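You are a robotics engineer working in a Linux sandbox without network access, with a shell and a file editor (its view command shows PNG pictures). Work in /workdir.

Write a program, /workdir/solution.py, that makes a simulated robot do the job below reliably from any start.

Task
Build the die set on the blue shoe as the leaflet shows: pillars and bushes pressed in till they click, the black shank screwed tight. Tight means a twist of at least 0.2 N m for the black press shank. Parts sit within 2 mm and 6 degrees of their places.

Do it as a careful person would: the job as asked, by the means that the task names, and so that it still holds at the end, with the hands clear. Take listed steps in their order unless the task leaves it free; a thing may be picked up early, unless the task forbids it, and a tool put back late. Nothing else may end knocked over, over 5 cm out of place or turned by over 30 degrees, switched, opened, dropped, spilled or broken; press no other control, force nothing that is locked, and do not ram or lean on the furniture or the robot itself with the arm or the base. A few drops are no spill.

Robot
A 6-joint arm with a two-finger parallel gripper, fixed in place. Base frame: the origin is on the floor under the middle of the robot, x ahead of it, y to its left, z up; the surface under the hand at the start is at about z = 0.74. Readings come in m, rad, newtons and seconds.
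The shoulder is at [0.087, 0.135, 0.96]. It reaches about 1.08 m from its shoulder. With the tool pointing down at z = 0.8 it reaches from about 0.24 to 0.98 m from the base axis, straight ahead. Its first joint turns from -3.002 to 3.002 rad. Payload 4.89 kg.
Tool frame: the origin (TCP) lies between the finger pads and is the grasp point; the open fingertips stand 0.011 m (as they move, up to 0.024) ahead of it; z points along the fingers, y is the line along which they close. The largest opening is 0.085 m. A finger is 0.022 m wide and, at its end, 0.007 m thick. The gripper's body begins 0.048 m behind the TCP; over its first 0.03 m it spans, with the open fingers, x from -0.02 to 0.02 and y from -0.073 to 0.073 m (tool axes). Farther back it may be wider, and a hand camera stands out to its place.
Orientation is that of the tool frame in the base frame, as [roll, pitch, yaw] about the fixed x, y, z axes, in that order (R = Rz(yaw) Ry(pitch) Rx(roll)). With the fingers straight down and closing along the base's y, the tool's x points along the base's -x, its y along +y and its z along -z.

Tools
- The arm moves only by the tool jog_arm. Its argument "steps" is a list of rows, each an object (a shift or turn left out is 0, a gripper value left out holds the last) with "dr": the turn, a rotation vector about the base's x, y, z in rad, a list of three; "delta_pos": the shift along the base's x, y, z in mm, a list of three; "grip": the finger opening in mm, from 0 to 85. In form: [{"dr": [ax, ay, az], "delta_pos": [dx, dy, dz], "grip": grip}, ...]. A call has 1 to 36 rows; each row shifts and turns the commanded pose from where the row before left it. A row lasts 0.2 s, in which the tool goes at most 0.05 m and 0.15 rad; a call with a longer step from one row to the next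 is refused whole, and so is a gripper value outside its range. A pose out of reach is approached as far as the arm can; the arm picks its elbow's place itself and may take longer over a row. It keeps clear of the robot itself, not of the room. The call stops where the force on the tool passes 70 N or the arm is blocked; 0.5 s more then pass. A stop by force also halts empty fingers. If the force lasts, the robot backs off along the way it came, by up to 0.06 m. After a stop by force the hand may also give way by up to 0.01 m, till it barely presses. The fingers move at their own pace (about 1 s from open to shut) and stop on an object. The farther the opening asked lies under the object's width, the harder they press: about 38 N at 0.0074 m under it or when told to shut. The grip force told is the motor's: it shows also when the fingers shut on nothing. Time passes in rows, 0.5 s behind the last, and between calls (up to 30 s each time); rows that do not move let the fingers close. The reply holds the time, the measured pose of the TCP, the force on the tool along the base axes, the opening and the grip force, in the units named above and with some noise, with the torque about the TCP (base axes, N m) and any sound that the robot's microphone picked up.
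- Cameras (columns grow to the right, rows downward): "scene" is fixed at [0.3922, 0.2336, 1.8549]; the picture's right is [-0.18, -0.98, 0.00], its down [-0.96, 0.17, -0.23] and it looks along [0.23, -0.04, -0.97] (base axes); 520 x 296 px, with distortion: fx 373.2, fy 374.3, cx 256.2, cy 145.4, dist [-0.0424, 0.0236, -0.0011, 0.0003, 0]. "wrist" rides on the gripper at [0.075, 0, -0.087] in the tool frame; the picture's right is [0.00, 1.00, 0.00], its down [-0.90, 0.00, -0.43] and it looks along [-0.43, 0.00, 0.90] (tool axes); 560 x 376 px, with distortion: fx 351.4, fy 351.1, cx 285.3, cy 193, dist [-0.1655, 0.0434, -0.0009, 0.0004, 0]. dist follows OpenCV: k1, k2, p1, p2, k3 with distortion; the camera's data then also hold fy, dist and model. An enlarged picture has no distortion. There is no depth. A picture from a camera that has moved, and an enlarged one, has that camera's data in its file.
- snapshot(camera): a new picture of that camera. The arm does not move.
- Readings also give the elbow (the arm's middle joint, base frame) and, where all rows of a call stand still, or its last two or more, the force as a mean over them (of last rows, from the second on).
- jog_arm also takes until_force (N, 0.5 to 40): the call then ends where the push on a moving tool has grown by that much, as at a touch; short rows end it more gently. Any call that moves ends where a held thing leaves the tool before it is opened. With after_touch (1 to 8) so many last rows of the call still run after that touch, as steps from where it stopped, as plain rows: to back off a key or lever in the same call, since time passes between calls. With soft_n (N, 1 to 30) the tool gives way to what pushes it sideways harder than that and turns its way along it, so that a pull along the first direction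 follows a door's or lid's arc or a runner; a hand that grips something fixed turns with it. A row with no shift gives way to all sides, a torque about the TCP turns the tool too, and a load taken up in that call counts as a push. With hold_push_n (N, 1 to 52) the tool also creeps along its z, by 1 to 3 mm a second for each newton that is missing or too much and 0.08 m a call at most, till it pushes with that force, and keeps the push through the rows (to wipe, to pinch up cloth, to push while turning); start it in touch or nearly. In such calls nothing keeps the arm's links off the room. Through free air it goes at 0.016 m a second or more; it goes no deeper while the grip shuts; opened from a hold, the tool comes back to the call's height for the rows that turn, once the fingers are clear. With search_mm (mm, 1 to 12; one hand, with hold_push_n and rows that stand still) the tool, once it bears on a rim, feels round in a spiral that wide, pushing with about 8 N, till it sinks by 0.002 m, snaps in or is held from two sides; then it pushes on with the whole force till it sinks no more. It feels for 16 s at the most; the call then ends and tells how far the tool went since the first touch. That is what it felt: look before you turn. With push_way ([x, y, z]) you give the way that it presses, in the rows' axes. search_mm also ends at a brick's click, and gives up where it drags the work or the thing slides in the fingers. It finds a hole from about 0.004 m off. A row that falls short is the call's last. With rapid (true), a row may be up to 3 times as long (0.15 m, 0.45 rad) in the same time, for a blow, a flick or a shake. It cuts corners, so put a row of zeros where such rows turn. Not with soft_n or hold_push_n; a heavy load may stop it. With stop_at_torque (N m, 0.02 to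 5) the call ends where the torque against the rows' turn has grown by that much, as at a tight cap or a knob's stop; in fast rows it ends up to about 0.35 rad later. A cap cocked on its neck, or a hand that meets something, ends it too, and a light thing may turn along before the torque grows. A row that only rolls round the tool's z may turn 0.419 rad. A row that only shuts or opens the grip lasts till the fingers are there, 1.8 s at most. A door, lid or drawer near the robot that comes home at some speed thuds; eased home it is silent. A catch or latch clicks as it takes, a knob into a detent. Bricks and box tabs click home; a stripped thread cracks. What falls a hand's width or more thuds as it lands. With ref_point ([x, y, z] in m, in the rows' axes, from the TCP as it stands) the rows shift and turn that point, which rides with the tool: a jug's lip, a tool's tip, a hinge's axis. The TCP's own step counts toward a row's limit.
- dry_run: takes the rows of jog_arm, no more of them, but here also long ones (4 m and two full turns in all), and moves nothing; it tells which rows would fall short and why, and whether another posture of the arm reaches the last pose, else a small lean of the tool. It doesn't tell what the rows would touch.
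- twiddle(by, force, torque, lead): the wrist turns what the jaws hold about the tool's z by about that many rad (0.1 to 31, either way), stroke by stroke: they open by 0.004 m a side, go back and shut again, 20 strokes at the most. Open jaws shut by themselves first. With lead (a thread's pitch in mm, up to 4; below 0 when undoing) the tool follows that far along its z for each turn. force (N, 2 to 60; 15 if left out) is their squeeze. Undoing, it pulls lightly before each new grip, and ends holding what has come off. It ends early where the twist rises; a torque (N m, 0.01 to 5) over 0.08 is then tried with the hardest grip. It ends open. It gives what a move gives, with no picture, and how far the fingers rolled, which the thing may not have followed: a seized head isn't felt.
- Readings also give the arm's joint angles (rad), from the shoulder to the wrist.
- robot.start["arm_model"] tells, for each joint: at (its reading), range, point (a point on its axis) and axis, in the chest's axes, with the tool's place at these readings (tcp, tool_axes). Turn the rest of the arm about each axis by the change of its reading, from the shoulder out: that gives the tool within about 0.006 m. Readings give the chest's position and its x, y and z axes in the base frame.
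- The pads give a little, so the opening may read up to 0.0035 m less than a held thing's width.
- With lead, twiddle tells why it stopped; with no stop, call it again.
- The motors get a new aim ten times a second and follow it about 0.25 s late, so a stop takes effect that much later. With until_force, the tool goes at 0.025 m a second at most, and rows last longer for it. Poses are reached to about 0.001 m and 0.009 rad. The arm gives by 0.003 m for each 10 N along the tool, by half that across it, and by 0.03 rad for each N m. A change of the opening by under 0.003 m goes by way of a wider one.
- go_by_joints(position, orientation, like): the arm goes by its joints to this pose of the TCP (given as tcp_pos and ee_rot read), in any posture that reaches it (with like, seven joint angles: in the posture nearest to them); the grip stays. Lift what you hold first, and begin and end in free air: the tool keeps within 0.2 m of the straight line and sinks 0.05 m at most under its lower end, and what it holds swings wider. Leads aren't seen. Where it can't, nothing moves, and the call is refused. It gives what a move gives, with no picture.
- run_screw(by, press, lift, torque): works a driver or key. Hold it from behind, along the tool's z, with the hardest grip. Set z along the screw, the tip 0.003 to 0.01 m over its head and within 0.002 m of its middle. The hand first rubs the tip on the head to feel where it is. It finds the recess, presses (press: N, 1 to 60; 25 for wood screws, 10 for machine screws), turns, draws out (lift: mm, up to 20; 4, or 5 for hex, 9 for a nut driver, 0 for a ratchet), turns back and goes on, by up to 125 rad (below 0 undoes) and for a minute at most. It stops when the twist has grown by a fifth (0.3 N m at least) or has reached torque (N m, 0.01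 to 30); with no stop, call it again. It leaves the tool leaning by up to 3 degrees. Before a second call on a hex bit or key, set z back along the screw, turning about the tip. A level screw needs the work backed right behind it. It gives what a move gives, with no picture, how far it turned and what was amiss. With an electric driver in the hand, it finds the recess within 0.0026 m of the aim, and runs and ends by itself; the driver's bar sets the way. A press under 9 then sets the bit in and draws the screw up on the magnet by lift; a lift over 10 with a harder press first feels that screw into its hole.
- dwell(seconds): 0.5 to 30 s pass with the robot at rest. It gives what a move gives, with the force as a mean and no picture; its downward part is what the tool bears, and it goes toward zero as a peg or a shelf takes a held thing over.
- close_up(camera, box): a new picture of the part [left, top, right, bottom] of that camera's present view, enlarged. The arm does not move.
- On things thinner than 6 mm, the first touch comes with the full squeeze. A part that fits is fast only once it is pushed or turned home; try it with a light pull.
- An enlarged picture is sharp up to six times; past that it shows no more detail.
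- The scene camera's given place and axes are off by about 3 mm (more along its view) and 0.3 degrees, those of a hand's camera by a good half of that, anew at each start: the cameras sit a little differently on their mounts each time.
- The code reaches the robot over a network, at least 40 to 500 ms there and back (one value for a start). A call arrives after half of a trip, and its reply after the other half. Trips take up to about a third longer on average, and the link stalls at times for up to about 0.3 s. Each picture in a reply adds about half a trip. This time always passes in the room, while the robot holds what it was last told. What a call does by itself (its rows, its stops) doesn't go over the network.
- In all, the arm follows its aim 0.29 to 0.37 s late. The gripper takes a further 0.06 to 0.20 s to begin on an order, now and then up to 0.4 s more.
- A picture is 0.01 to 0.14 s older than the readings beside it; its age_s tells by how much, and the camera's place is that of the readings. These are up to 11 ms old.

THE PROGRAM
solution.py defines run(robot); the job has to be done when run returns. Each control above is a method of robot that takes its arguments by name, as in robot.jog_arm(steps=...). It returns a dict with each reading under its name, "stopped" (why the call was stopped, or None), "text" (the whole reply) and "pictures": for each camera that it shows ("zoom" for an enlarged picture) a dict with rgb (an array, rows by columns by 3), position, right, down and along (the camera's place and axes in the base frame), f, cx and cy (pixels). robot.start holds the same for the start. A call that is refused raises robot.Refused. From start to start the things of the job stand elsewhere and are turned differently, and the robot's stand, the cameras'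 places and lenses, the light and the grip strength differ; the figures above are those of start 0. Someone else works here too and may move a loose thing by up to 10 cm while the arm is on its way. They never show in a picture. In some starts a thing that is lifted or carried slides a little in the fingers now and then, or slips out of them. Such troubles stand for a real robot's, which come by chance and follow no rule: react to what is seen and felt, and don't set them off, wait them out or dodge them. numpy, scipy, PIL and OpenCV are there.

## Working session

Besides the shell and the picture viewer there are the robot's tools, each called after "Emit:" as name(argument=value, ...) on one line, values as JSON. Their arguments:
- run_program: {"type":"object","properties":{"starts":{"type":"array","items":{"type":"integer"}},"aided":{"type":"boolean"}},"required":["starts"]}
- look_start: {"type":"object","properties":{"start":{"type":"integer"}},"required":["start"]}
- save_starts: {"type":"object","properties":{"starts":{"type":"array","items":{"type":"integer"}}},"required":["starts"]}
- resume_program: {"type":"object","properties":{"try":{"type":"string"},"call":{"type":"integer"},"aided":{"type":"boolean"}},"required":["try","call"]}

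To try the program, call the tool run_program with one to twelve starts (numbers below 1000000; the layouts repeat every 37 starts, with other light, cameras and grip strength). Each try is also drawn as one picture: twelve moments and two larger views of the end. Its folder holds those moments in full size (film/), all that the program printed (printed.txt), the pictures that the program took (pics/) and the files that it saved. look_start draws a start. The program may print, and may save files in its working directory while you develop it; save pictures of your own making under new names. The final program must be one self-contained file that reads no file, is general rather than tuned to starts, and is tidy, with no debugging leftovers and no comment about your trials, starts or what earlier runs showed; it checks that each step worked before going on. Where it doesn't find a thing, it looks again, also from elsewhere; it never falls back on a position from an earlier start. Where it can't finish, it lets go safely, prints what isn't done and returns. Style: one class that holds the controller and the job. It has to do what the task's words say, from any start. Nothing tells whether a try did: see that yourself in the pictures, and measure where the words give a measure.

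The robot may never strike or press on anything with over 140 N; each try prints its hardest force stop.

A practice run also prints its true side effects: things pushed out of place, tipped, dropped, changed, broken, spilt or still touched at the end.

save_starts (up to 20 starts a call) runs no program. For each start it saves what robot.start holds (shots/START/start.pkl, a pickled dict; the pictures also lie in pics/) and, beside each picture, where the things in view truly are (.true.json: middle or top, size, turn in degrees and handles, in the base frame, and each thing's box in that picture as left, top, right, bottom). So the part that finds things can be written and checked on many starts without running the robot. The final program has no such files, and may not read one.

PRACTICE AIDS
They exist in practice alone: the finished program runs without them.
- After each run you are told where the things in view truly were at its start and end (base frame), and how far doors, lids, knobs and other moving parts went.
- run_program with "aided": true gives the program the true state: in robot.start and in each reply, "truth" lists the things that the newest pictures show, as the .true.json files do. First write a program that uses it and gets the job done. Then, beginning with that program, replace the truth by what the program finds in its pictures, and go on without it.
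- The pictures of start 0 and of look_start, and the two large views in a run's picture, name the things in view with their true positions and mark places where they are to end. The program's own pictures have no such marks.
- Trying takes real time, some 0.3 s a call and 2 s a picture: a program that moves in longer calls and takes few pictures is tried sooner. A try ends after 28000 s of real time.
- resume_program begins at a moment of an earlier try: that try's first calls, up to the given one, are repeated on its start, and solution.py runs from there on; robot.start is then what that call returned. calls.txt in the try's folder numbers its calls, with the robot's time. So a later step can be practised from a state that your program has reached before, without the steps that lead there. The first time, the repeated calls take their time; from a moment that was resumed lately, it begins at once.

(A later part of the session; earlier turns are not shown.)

View /workdir/v/a.png

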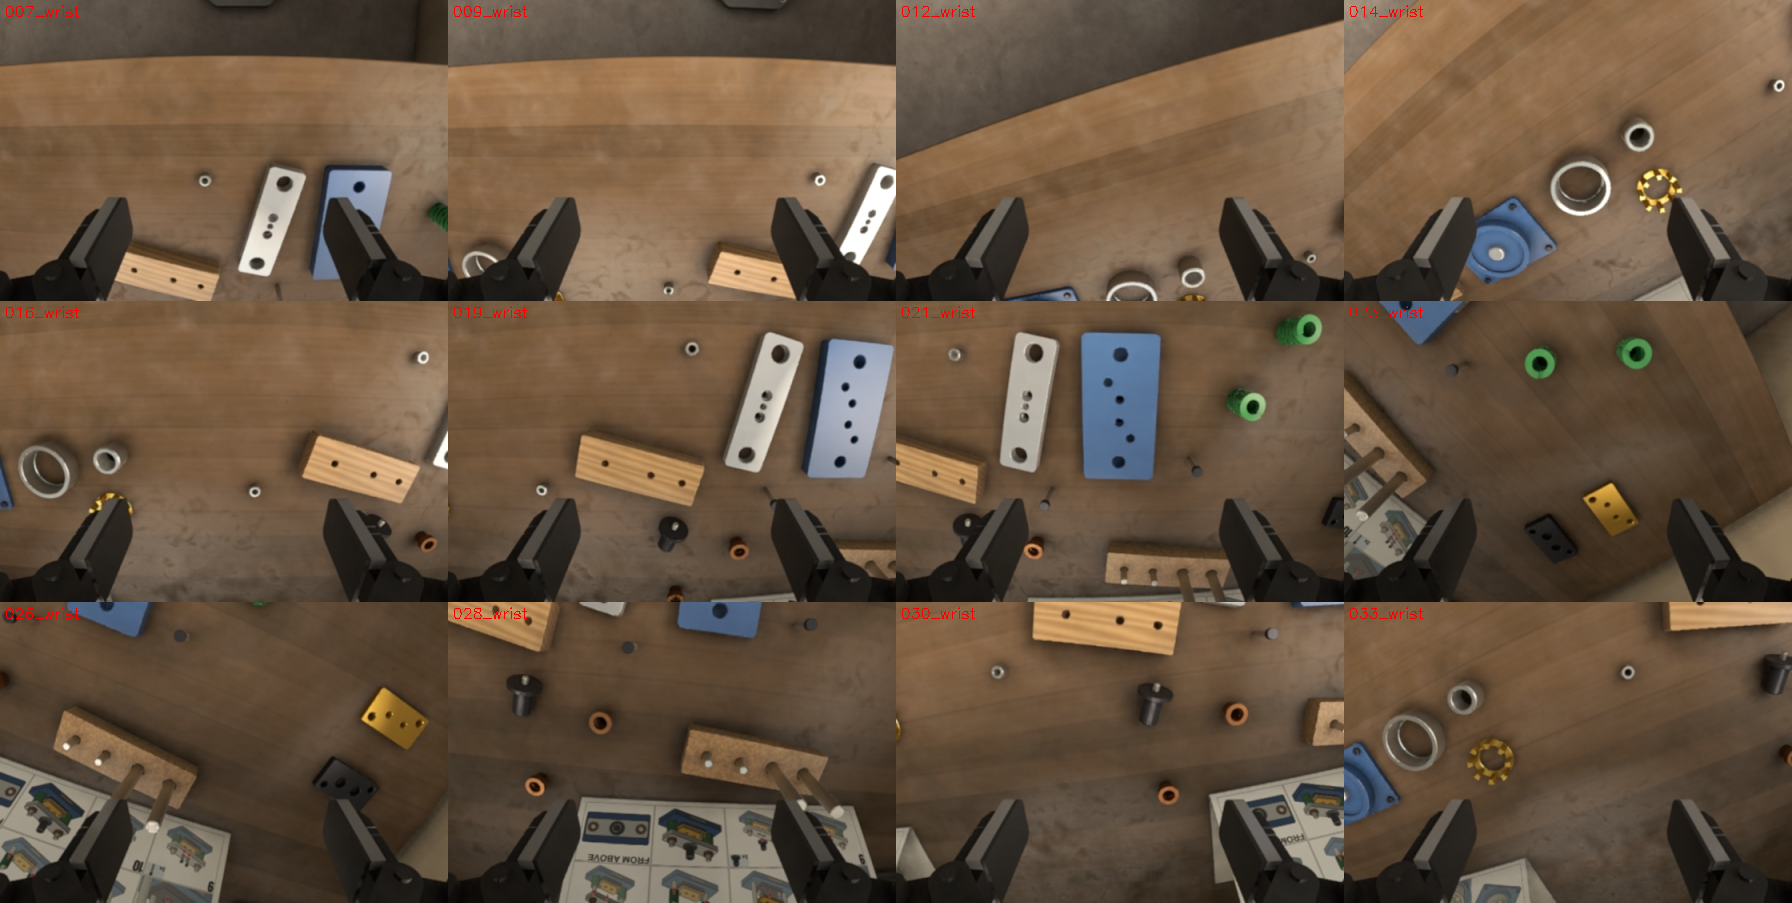

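```bash
cd /workdir && ls && ls runs && wc -l src/* && cat src/a_head.py src/b_models.py src/c_geom.py
```

```text
dev.py
lg
lib0.py
mos.py
mount0.npy
off.py
pics
runs
shots
solution.py
src
start0
t1.py
t2.py
t3.py
t4.py
v
vis.py
002_start7
003_start7
004_start0
005_start11
006_start0
007_start0
007_start10
007_start12
007_start13
007_start14
007_start15
007_start2
007_start3
007_start5
007_start6
   14 src/a_head.py
   26 src/b_models.py
  185 src/c_geom.py
  315 src/d_class.py
   27 src/x_collect.py
  125 src/x_exp.py
   16 src/y_debug.py
    4 src/z_tail.py
  712 total
"""Builds the die set on the blue shoe, in the order of its leaflet.

Parts are found by matching edge models to the hand camera's pictures, measured again before each
grasp and in the fingers, and seated by feel. All lengths are in metres unless marked mm.
"""
from types import SimpleNamespace as Record

import cv2
import numpy as np
from scipy.spatial.transform import Rotation

MM = 0.001
UP = np.array([0.0, 0.0, 1.0])
TABLE = 0.74

# Shapes in mm, each standing on z = 0. A turned part has an outline of (radius, z) corners and the
# rims of its bore; a plate has a size, a corner radius and holes (x, y, radius, chamfer).
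PILLAR_HOLES = ((-66, 0), (66, 0))
DOWEL_HOLES = ((-34, -14), (34, 14))
PUNCH_HOLES = ((-14, 0), (14, 0))
SHAPES = {
    'pillar': dict(outline=((7, 0), (8, 1), (8, 111), (7, 112))),
    'dowel': dict(outline=((4.2, 0), (5, 0.8), (5, 43.2), (4.2, 44))),
    'insert': dict(outline=((7.1, 0), (8, 0.9), (8, 13.1), (7.1, 14)), bore=(4.2, 0.6)),
    'spring': dict(outline=((15.9, 0), (15.9, 48)), bore=(8.6, 0)),
    'bush': dict(outline=((10, 0), (11, 1), (11, 17), (14.5, 17), (14.5, 25.8), (13.9, 26.4)), bore=(8.3, 0.6)),
    'punch': dict(outline=((3.5, 0), (4, 0.5), (4, 43), (6.4, 43), (6.4, 49.6), (6, 50))),
    'shank': dict(outline=((4, 0), (4, 9.5), (22, 9.5), (22, 14.3), (21, 15.3), (12.5, 15.3), (12.5, 51.5),
                           (10.7, 53.3))),
    'shoe': dict(size=(180, 90, 22), corner=6, holes=[(*p, 8.2, 1) for p in PILLAR_HOLES]
                 + [(*p, 5.2, 0.9) for p in DOWEL_HOLES] + [(*p, 5, 0.9) for p in PUNCH_HOLES]),
    'die': dict(size=(90, 50, 14), corner=3, holes=[(*p, 5.4, 1) for p in DOWEL_HOLES]
                + [(*p, 8.3, 0.9) for p in PUNCH_HOLES]),
    'stripper': dict(size=(90, 50, 12), corner=3, holes=[(*p, 5.4, 1) for p in DOWEL_HOLES]
                     + [(*p, 4.4, 0.9) for p in PUNCH_HOLES]),
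    'top': dict(size=(172, 50, 18), corner=6, holes=[(*p, 11.2, 1) for p in PILLAR_HOLES]
                + [(*p, 6.8, 0.6) for p in PUNCH_HOLES] + [(0, 0, 4, 0.9)]),
    'rack': dict(size=(180, 60, 30), corner=3, holes=[]),
    'block': dict(size=(160, 60, 28), corner=3, holes=[]),
}


def turn(vector):
    return Rotation.from_rotvec(vector).as_matrix()


def turn_of(matrix):
    return Rotation.from_matrix(matrix).as_rotvec()


def unit(vectors):
    return vectors / np.maximum(np.linalg.norm(vectors, axis=-1, keepdims=True), 1e-12)


def pose(position=(0, 0, 0), rotation=np.eye(3)):
    matrix = np.eye(4)
    matrix[:3, :3], matrix[:3, 3] = rotation, position
    return matrix


def upright(x, y, z, yaw=0.0):
    return pose((x, y, z), turn(UP * yaw))


def yaw_of(frame):
    return np.arctan2(frame[1, 0], frame[0, 0])


def apply(frame, points):
    return np.asarray(points, float) @ frame[:3, :3].T + frame[:3, 3]


def solids(kind):
    """A shape as cylinders (radius, None, z0, z1) and boxes (half length, half width, z0, z1)."""
    shape = SHAPES[kind]
    if 'size' in shape:
        length, width, height = np.array(shape['size']) * MM
        return [(length / 2, width / 2, 0.0, height)]
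    corners = np.array(shape['outline']) * MM
    return [(max(a[0], b[0]), None, a[1], b[1]) for a, b in zip(corners, corners[1:]) if b[1] > a[1]]


def height_of(kind):
    return max(solid[3] for solid in solids(kind))


def radius_of(kind):
    return max(np.hypot(solid[0], solid[1] or 0) for solid in solids(kind))


def distance_to(bodies, points):
    """Signed distance of each point from the nearest of the bodies, given as (frame, solids)."""
    nearest = np.full(points.shape[:-1], 1.0)
    for frame, pieces in bodies:
        x, y, z = np.moveaxis((points - frame[:3, 3]) @ frame[:3, :3], -1, 0)
        for a, b, z0, z1 in pieces:
            gaps = [np.hypot(x, y) - a] if b is None else [np.abs(x) - a, np.abs(y) - b]
            gaps = np.array(gaps + [np.maximum(z0 - z, z - z1)])
            nearest = np.minimum(nearest, np.linalg.norm(np.maximum(gaps, 0), axis=0) + np.minimum(gaps.max(0), 0))
    return nearest


def hidden(bodies, points, eye, grow):
    """Which of the points the bodies, widened by grow, hide from the eye."""
    result = np.zeros(len(points), bool)
    for frame, pieces in bodies:
        start = (points - frame[:3, 3]) @ frame[:3, :3]
        way = (eye - points) @ frame[:3, :3] + 1e-12
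        for a, b, z0, z1 in pieces:
            if z1 - z0 <= -2 * grow:
                continue
            slabs = [(2, z0 - grow, z1 + grow)]
            enter, leave = np.zeros(len(points)), np.ones(len(points))
            if b is None:
                square = (way[:, :2] ** 2).sum(1)
                middle = -(start[:, :2] * way[:, :2]).sum(1) / square
                half = middle ** 2 - ((start[:, :2] ** 2).sum(1) - (a + grow) ** 2) / square
                half = np.sqrt(np.maximum(half, 0))
                enter, leave = np.maximum(enter, middle - half), np.minimum(leave, middle + half)
            else:
                slabs += [(0, -a - grow, a + grow), (1, -b - grow, b + grow)]
            for axis, low, high in slabs:
                ends = (np.array([[low], [high]]) - start[:, axis]) / way[:, axis]
                enter, leave = np.maximum(enter, ends.min(0)), np.minimum(leave, ends.max(0))
            result |= leave > enter
    return result


def ring(x, y, z, radius, spacing):
    """Points, tangents and outward normals of a level circle."""
    angles = np.linspace(0, 2 * np.pi, max(12, int(2 * np.pi * radius / spacing)), endpoint=False)
    outward = np.c_[np.cos(angles), np.sin(angles), 0 * angles]
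    return (x, y, z) + radius * outward, np.cross(UP, outward), outward


def border(half_length, half_width, z, corner, spacing):
    """Points, tangents and outward normals along the straight sides of a level rectangle."""
    points, normals = [], []
    for axis, across, along in ((0, half_length, half_width), (1, half_width, half_length)):
        for side in (-1, 1):
            steps = np.linspace(corner - along, along - corner, max(3, int(2 * (along - corner) / spacing)))
            normal = np.eye(3)[axis] * side
            points.append(normal * across + np.outer(steps, np.eye(3)[1 - axis]) + UP * z)
            normals.append(np.tile(normal, (len(steps), 1)))
    normals = np.vstack(normals)
    return np.vstack(points), np.cross(UP, normals), normals


def edges(kind, eye, spacing, fine):
    """Points and tangents of the edges that a shape shows to an eye in its own frame.

    Only a fine model tells the two edges of a chamfer apart.
    """
    shape, height, found = SHAPES[kind], height_of(kind), []

    def add(points, tangents, *normals):
        facing = np.max([(unit(eye - points) * normal).sum(1) for normal in normals], axis=0) > 0.03
        found.append((points[facing], tangents[facing]))

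    if 'size' in shape:
        half_length, half_width, _, _ = solids(kind)[0]
        for z, face in ((height, UP), (0.0, -UP)):
            points, tangents, outward = border(half_length, half_width, z, shape['corner'] * MM, 2 * spacing)
            add(points, tangents, outward, face)
        holes = np.array(shape['holes']).reshape(-1, 4) * MM
    else:
        corners = np.array(((0, 0), *shape['outline'], (0, shape['outline'][-1][1]))) * MM
        for before, (radius, z), after in zip(corners, corners[1:], corners[2:]):
            sides = np.array([(radius, z) - before, after - (radius, z)])
            if not fine and np.linalg.norm(sides, axis=1).min() < 1.6 * MM and abs(sides[:, 0]).min() > 0:
                continue
            points, tangents, outward = ring(0, 0, z, radius, spacing)
            add(points, tangents, *[outward * dz - UP * dr for dr, dz in unit(sides)])
            if sides[1, 0] == 0 and np.hypot(*eye[:2]) > 1.3 * radius:
                levels = np.arange(z + spacing / 2, after[1], spacing)
                for sign in (-1, 1):
                    angle = np.arctan2(eye[1], eye[0]) + sign * np.arccos(radius / np.hypot(*eye[:2]))
                    line = radius * np.array([np.cos(angle), np.sin(angle), 0]) + np.outer(levels, UP)
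                    found.append((line, np.tile(UP, (len(line), 1))))
        holes = np.array([(0, 0, *shape['bore'])] if 'bore' in shape else []).reshape(-1, 4) * MM
    points, tangents = (np.vstack(column) for column in zip(*found))
    shown = ~hidden([(np.eye(4), solids(kind))], points, eye, -0.4 * MM)
    found = [(points[shown], tangents[shown])]
    for x, y, radius, chamfer in holes:
        for z, face in ((height, UP), (0.0, -UP)):
            add(*ring(x, y, z, radius + (chamfer if fine else chamfer / 2), spacing)[:2], face)
            if fine and chamfer:
                points, tangents, outward = ring(x, y, z - face[2] * chamfer, radius, spacing)
                add(points, tangents, np.where(((eye - points) @ face > 0)[:, None], unit(face - outward), 0))
    return tuple(np.vstack(column) for column in zip(*found))


def thin_edges(image, blur):
    """Strength (0 to 1) and normal angle of the colour edges of an image, one pixel wide."""
    smooth = cv2.GaussianBlur(image, (0, 0), blur)
    gx, gy = (cv2.Sobel(smooth, cv2.CV_32F, *order, scale=1 / 8) for order in ((1, 0), (0, 1)))
    xx, yy, xy = (gx * gx).mean(2), (gy * gy).mean(2), (gx * gy).mean(2)
    size = np.sqrt((xx + yy + np.hypot(xx - yy, 2 * xy)) / 2)
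    angle = np.arctan2(2 * xy, xx - yy) / 2
    v, u = np.indices(size.shape, dtype=np.float32)
    for sign in (-1, 1):
        beside = cv2.remap(size, u + sign * np.cos(angle), v + sign * np.sin(angle), cv2.INTER_LINEAR)
        u_peak = size >= beside if sign < 0 else u_peak & (size > beside)
    return np.where(u_peak, edge_strength(size), 0).astype(np.float32), angle


def edge_strength(slope):
    return slope ** 2 / (slope ** 2 + 0.025 ** 2)


def edge_channels(strength, angle, slack):
    """For each of eight normal directions, how well an edge within slack pixels fits it."""
    channels = []
    for k in range(8):
        layer = strength * np.clip((np.cos(2 * angle - k * np.pi / 4) - 0.55) / 0.35, 0, 1).astype(np.float32)
        spread = layer
        for radius in range(1, int(2 * slack) + 1):
            disc = cv2.getStructuringElement(cv2.MORPH_ELLIPSE, (2 * radius + 1,) * 2)
            spread = np.maximum(spread, cv2.dilate(layer, disc) * np.float32(np.exp(-0.5 * (radius / slack) ** 2)))
        channels.append(spread)
    return np.array(channels)


def channel_of(normals):
    return np.round(np.arctan2(normals[:, 1], normals[:, 0]) / (np.pi / 8)).astype(int) % 8
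```

```bash
cd /workdir && cat src/d_class.py
```

```text
def tool_rotation(yaw, lean=0.0):
    """Fingers down and leaning towards the heading yaw, with the camera on the side they lean from."""
    return turn(UP * yaw) @ turn((0, -lean, 0)) @ np.diag([-1.0, 1.0, -1.0])


def wrap(angle, period=2 * np.pi):
    return (angle + period / 2) % period - period / 2


def fingertip(opening):
    """How far the fingertips stand ahead of the tool's origin."""
    return np.interp(opening, np.array([0, 16, 30, 50, 70, 85]) * MM, np.array([23.9, 24.2, 23.5, 20.8, 16.2, 11]) * MM)


def hand_bodies(tool, opening):
    """The hand as boxes and cylinders."""
    tip, half = fingertip(opening) / MM, opening / MM / 2
    boxes = [(0, 0, 20, 30, -110, -48), (80, 0, 16, 14, -124, -90), (52, 0, 16, 6, -135, -108),
             (-42, 0, 13, 16, -126, -88)]
    for side in (-1, 1):
        boxes += [(0, side * (half + 3.5), 11, 3.5, tip - 38, tip), (0, side * (half + 10), 8, 3.5, tip - 38, tip - 6),
                  (0, side * (half + 8), 19.5, 8, -60, tip - 38), (0, side * (half + 22), 14, 10, -70, tip - 42),
                  (0, side * 48, 14, 20, -100, -58)]
    bodies = [(tool @ pose((x * MM, y * MM, 0)), [tuple(np.array(box) * MM)]) for x, y, *box in boxes]
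    return bodies + [(tool, [(39 * MM, None, -200 * MM, -105 * MM), (50 * MM, None, -300 * MM, -190 * MM)])]


class Setback(Exception):
    """A step did not work out; the message says what was seen or felt."""


class DieSetBuilder:
    def __init__(self, robot):
        self.robot = robot
        self.mount = np.zeros(6)
        self.parts = []
        self.held = None
        self.read(robot.start)
        self.aim = self.tool.copy()
        self.grip = 85 * MM
        model = robot.start['arm_model']
        points = np.array(model['point']) + robot.start['chest position']
        across = np.array(model['axis'][1])
        flat = points - np.outer((points - points[0]) @ across, across)
        links = np.linalg.norm(np.diff(flat, axis=0), axis=1)
        self.arm = Record(base=points[0], offset=(points[6] - points[0]) @ across, span=links[2] + links[3], wrist=np.linalg.norm(np.cross(points[6] - points[5], model["axis"][6])),
                          hand=np.linalg.norm(np.subtract(model['tcp'], model['point'][6]) - np.multiply(
                              model['axis'][6], np.dot(np.subtract(model['point'][5], model['point'][6]), model['axis'][6]))))

    # ---------------------------------------------------------------- moving

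    def read(self, reply):
        self.reply = reply
        self.tool = pose(reply['tcp_pos'], Rotation.from_euler('xyz', reply['ee_rot']).as_matrix())
        self.force = np.array(reply.get('mean force', reply['force']))
        self.opening = reply['opening']
        return reply

    def posture(self, tool):
        """First joint's angle, reach to spare and last joint's angle for a pose of the tool."""
        wrist = tool[:3, 3] - self.arm.hand * tool[:3, 2] - self.arm.base
        heading = np.arctan2(wrist[1], wrist[0]) - np.arcsin(min(1.0, self.arm.offset / np.hypot(*wrist[:2])))
        across = np.array([-np.sin(heading), np.cos(heading), 0])
        link = unit(np.cross(tool[:3, 2], across))
        spare = self.arm.span - np.linalg.norm(wrist - self.arm.wrist * link - self.arm.offset * across)
        return heading, spare, np.arctan2(tool[:3, 1] @ link, -tool[:3, 0] @ link)

    def reachable(self, tool, spare=0.012):
        _, left, roll = self.posture(tool)
        return left > spare and abs(roll) < 2.85

    def between(self, start, end, shares):
        """Poses on the way from start to end, rolling the way that the last joint can."""
        yaws = []
        for tool in (start, end):
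            heading = self.posture(tool)[0]
            yaws.append(heading + wrap(np.arctan2(-tool[0, 1], tool[1, 1]) - heading))
        first, last = (turn(-UP * yaw) @ tool[:3, :3] for yaw, tool in zip(yaws, (start, end)))
        tilt = turn_of(last @ first.T)
        return [pose(start[:3, 3] + share * (end[:3, 3] - start[:3, 3]),
                     turn(UP * (yaws[0] + share * (yaws[1] - yaws[0]))) @ turn(share * tilt) @ first) for share in shares]

    def path(self, start, end, step):
        probe = self.between(start, end, (0, 0.01))
        angle = 100 * np.linalg.norm(turn_of(probe[1][:3, :3] @ probe[0][:3, :3].T))
        count = int(np.ceil(max(np.linalg.norm(end[:3, 3] - start[:3, 3]) / step, angle / 0.135, 1)))
        return self.between(start, end, np.arange(1, count + 1) / count)

    def jog(self, rows, **options):
        """Runs rows as they are. Where the call may have moved the aim, it is taken from the readings."""
        reply = self.read(self.robot.jog_arm(steps=rows, **options))
        if reply['stopped'] or 'hold_push_n' in options:
            self.aim = self.tool.copy()
            self.aim[2, 3] -= self.force[2] * 0.3 * MM
        return reply

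    def glide(self, *goals, step=0.045, grip=None, rest=0, **options):
        """Moves through the goals in straight lines and tells whether it got there unhindered."""
        rows = []
        for goal in goals:
            for following in self.path(self.aim, goal, step):
                rows.append({'delta_pos': ((following[:3, 3] - self.aim[:3, 3]) / MM).tolist(),
                             'dr': turn_of(following[:3, :3] @ self.aim[:3, :3].T).tolist()})
                self.aim = following
        rows += [{'delta_pos': [0, 0, 0]}] * rest
        if grip is not None:
            rows[0], self.grip = dict(rows[0], grip=grip / MM), grip
        return not any(self.jog(rows[k:k + 36], **options)['stopped'] for k in range(0, len(rows), 36))

    def set_grip(self, opening):
        self.grip = opening
        self.jog([{'grip': opening / MM}])

    def raised(self, tool, rise):
        return pose(UP * rise) @ tool

    def travel(self, goal, grip=None):
        """Goes to a pose over the top of the things on the bench."""
        level = 0.93 + (0.09 if self.held and self.held.kind == 'pillar' else 0.03 if self.held else 0)
        self.glide(self.raised(self.aim, max(0, level - self.aim[2, 3])), self.raised(goal, max(0, level - goal[2, 3])), goal, grip=grip, rest=1)

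    def settle(self, goal, point=(0, 0, 0), within=0.35 * MM):
        """Corrects the aim till a point that rides with the tool is where it would be at the goal."""
        for _ in range(4):
            miss = apply(goal, point) - apply(self.tool, point)
            twist = turn_of(goal[:3, :3] @ self.tool[:3, :3].T)
            if np.hypot(*miss[:2]) < within and abs(miss[2]) < 0.8 * MM and np.linalg.norm(twist) < 0.006:
                break
            twist *= np.linalg.norm(twist) > 0.004
            shift = miss - np.cross(twist, self.tool[:3, :3] @ point)
            self.glide(pose(self.aim[:3, 3] + 0.8 * shift, turn(0.8 * twist) @ self.aim[:3, :3]))

    # ---------------------------------------------------------------- seeing

    def view_of(self, picture):
        axes = Rotation.from_matrix(np.c_[picture['right'], picture['down'], picture['along']]).as_matrix()
        return Record(frame=pose(picture['position'], axes), centre=np.array([picture['cx'], picture['cy']]),
                      focal=np.array([picture['f'], picture.get('fy', picture['f'])]), dist=picture.get('dist'),
                      rgb=picture['rgb'], image=np.log(picture['rgb'].astype(np.float32) + 25), tool=self.tool,
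                      screens=hand_bodies(self.tool, self.opening)[4:-1], cache={})

    def camera(self, view):
        return view.frame @ pose(self.mount[:3], turn(self.mount[3:]))

    def project(self, view, points):
        camera = self.camera(view)
        local = (points - camera[:3, 3]) @ camera[:3, :3]
        flat = local[..., :2] / np.maximum(local[..., 2:], 1e-3)
        if view.dist is not None:
            k1, k2, p1, p2, k3 = view.dist
            x, y = flat[..., 0], flat[..., 1]
            r2 = np.minimum(x * x + y * y, 2)
            gain = 1 + r2 * (k1 + r2 * (k2 + r2 * k3))
            flat = np.stack([x * gain + 2 * p1 * x * y + p2 * (r2 + 2 * x * x),
                             y * gain + p1 * (r2 + 2 * y * y) + 2 * p2 * x * y], -1)
        return flat * view.focal + view.centre

    def look(self, points=None):
        """A picture from the hand camera, enlarged round the points if any are given."""
        if points is not None:
            self.lens.frame = self.tool @ self.lens_in_tool
            pixels = self.project(self.lens, points)
            size = np.array(self.lens.image.shape[1::-1])
            share = np.clip((np.ptp(pixels, axis=0) / size).max(), 1 / 6, 1)
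            corner = np.clip((pixels.min(0) + pixels.max(0) - share * size) / 2, 0, (1 - share) * size)
            if share < 0.9:
                reply = self.robot.close_up(camera='wrist', box=[*corner.tolist(), *(corner + share * size).tolist()])
                return self.view_of(reply['pictures']['zoom'])
        return self.view_of(self.robot.snapshot(camera='wrist')['pictures']['wrist'])

    def envelope(self, kind, frame, margin):
        a, b, _, _ = max(solids(kind))
        return np.vstack([apply(frame, border(a + margin, (b or a) + margin, z, 0, 1)[0])
                          for z in (-margin / 2, height_of(kind) + margin / 2)])

    def outline(self, view, kind, frame, others=()):
        """The edges of a shape that a view should show: on the shape, in the picture, and their normals."""
        eye = self.camera(view)[:3, 3]
        scale = np.linalg.norm(eye - apply(frame, UP * height_of(kind))) / view.focal[0]
        local, tangents = edges(kind, apply(np.linalg.inv(frame), eye), max(4 * scale, 0.8 * MM), scale < 0.42 * MM)
        points = apply(frame, local)
        pixels = self.project(view, points)
        shown = (pixels > 3).all(1) & (pixels < np.subtract(view.image.shape[1::-1], 4)).all(1)
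        shown &= ~hidden(view.screens, points, eye, 0.6 * MM) & ~hidden(others, points, eye, -0.3 * MM)
        along = unit(self.project(view, apply(frame, local + 1e-4 * tangents)) - pixels)
        return Record(local=local[shown], pixels=pixels[shown], normals=along[shown, ::-1] * (-1, 1), scale=scale)

    def edges_near(self, view, outline, reach):
        """Offsets and strengths of the picture's edges along the normals of an outline."""
        steps = np.arange(-reach - 1.5, reach + 1.6, 0.5)
        if 'smooth' not in view.cache:
            view.cache['smooth'] = cv2.GaussianBlur(view.image, (0, 0), 0.6)
        profile = 0
        for side in (-1.5, 0, 1.5):
            spots = (outline.pixels + side * outline.normals[:, ::-1] * (1, -1))[:, None] + steps[:, None] * outline.normals[:, None]
            profile = profile + cv2.remap(view.cache['smooth'], spots.astype(np.float32), None, cv2.INTER_LINEAR,
                                          borderMode=cv2.BORDER_REPLICATE) / 3
        slope = np.sqrt(((profile[:, 2:] - profile[:, :-2]) ** 2).mean(2))
        before, here, after = slope[:, :-2], slope[:, 1:-1], slope[:, 2:]
        peak = (here >= before) & (here > after)
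        offsets = steps[2:-2] + 0.25 * (before - after) / np.minimum(before - 2 * here + after, -1e-9) * peak
        return offsets, edge_strength(here) * peak

    def search(self, sights, place, grids, slack):
        """The values on a grid for which place(values, sight) puts the most edges where the pictures have them."""
        count = len(grids)
        trials = np.stack(np.meshgrid(*grids, indexing='ij'), -1).reshape(-1, count)
        total, points = np.zeros(len(trials)), 0
        for sight in sights:
            view = sight.view
            outline = self.outline(view, sight.kind, place(np.zeros(count), sight), sight.others)
            if len(outline.local) < 8:
                continue
            pixels = float(np.clip(round(2 * slack / outline.scale) / 2, 1, 4))
            if pixels not in view.cache:
                view.cache[pixels] = edge_channels(*thin_edges(view.image, 0.8), pixels)
            channels = view.cache[pixels]
            motion = np.stack([self.project(view, apply(place(axis * 1e-4, sight), outline.local)) - outline.pixels
                               for axis in np.eye(count)], -1) / 1e-4
            for start, moves, channel in zip(outline.pixels, motion, channel_of(outline.normals)):
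                u, v = np.clip(np.rint(start + trials @ moves.T), 0, np.subtract(channels.shape[:0:-1], 1)).astype(int).T
                total += channels[channel, v, u]
            points += len(motion)
        return trials[total.argmax()], total.max() / max(points, 1)

    def polish(self, sights, place, values, spread, widths=(2.5, 1.5, 1.0, 0.8)):
        """Refines values by least squares on the nearest edges; gives them and the share of edges matched."""
        values, prior, matched = np.array(values, float), np.diag(1 / np.square(spread)), 0.0
        first = values.copy()
        for width in widths:
            motions, offsets, strengths = [], [], []
            for sight in sights:
                outline = self.outline(sight.view, sight.kind, place(values, sight), sight.others)
                if len(outline.local):
                    near = self.edges_near(sight.view, outline, np.ceil(2.5 * width))
                    offsets.append(near[0])
                    strengths.append(near[1])
                    motions.append(np.stack([((self.project(sight.view, apply(place(values + axis * 1e-5, sight), outline.local))
                                               - outline.pixels) * outline.normals).sum(1) / 1e-5
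                                             for axis in np.eye(len(values))], -1))
            if not motions:
                break
            motions, offsets, strengths = np.vstack(motions), np.vstack(offsets), np.vstack(strengths)
            change = np.zeros(len(values))
            for _ in range(6):
                miss = offsets - (motions @ change)[:, None]
                weights = strengths * np.exp(-0.5 * (miss / width) ** 2)
                support = weights.sum(1) + 1e-9
                trust = 0.2 * support / (support + 0.15)
                change = np.linalg.solve(motions.T @ (motions * trust[:, None]) + prior,
                                         motions.T @ (trust * (weights * offsets).sum(1) / support) + prior @ (first - values))
            values = values + change
            matched = (strengths * np.exp(-0.5 * (miss / 1.2) ** 2)).max(1).mean()
        return values, matched

    def bodies(self, but=()):
        return [(self.frame_of(part), solids(part.kind)) for part in self.parts if not any(part is other for other in but)]

    def frame_of(self, part):
        """Where a part is: its own frame is given in that of what carries it."""
        if part is self.held:
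            return self.tool @ part.frame
        return part.frame if part.carrier is None else self.frame_of(part.carrier) @ part.frame

    def family(self, part):
        """A part and all that has been seated on it."""
        return [part] + [member for other in self.parts if other.carrier is part for member in self.family(other)]

    def sights(self, views, part, members=None):
        inverse = np.linalg.inv(self.frame_of(part))
        return [Record(view=view, kind=member.kind, offset=inverse @ self.frame_of(member), others=self.bodies([member]))
                for view in views for member in members or self.family(part)]

    def measure(self, part, views, play):
        """Measures a part that stands within play of where it is thought to be; gives its frame and match."""
        frame = self.frame_of(part)
        flat = 'size' in SHAPES[part.kind]
        reach = radius_of(part.kind)
        for span, slack in ((play, max(play / 8, 0.5 * MM)), (1.5 * MM, 0.3 * MM)):
            def place(values, sight, start=frame):
                return pose((values[0], values[1], 0)) @ start @ upright(0, 0, 0, values[2]) @ sight.offset
            grid = np.arange(-int(span / slack), int(span / slack) + 1) * slack
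            sights = self.sights(views, part)
            values, _ = self.search(sights, place, [grid, grid, grid / reach if flat else [0.0]], slack)
            frame = place(values, Record(offset=np.eye(4)))
        values, matched = self.polish(sights, place, values, (MM, MM, 0.02 if flat else 1e-6))
        frame = place(values, Record(offset=np.eye(4)))
        self.note('measure', part.kind, (frame[:3, 3] - self.frame_of(part)[:3, 3]) / MM, matched, views=views, sights=sights, frame=frame)  #D
        return frame, matched

    def viewpoint(self, target, distance, yaw, lean):
        rotation = tool_rotation(yaw, lean)
        return pose(target - rotation @ apply(self.lens_in_tool, (0, 0, distance)), rotation)

    def calibrate(self, shoe):
        """Finds how the hand camera sits on its mount from pictures of the shoe taken from several sides."""
        centre = apply(shoe.frame, UP * height_of('shoe'))
        heading = np.arctan2(centre[1], centre[0])
        views = []
        for yaw, lean, distance in ((-1.4, 0.0, 0.24), (0.0, 0.3, 0.3), (0.0, -0.15, 0.24), (1.4, 0.0, 0.24)):
            goal = self.viewpoint(centre, distance, heading + yaw, lean)
            if self.reachable(goal):
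                self.travel(goal)
                views.append(self.look(self.envelope('shoe', shoe.frame, 6 * MM)))
        start = self.measure(shoe, views, 6 * MM)[0]

        def place(values, sight):
            self.mount = values[:6].copy()
            return pose(values[6:9]) @ start @ upright(0, 0, 0, values[9])
        values, matched = self.polish(self.sights(views, shoe), place, np.zeros(10), [3 * MM] * 3 + [0.005] * 3 + [3 * MM] * 3 + [0.02],
                                      (10, 8, 6, 4, 3, 2, 1.5, 1, 0.8))
        shoe.frame = place(values, None)
        self.note('calibrated', values / MM, matched, shoe.frame[:3, 3] / MM, np.degrees(yaw_of(shoe.frame)), len(views), views=views, sights=self.sights(views, shoe), frame=shoe.frame)  #D
```

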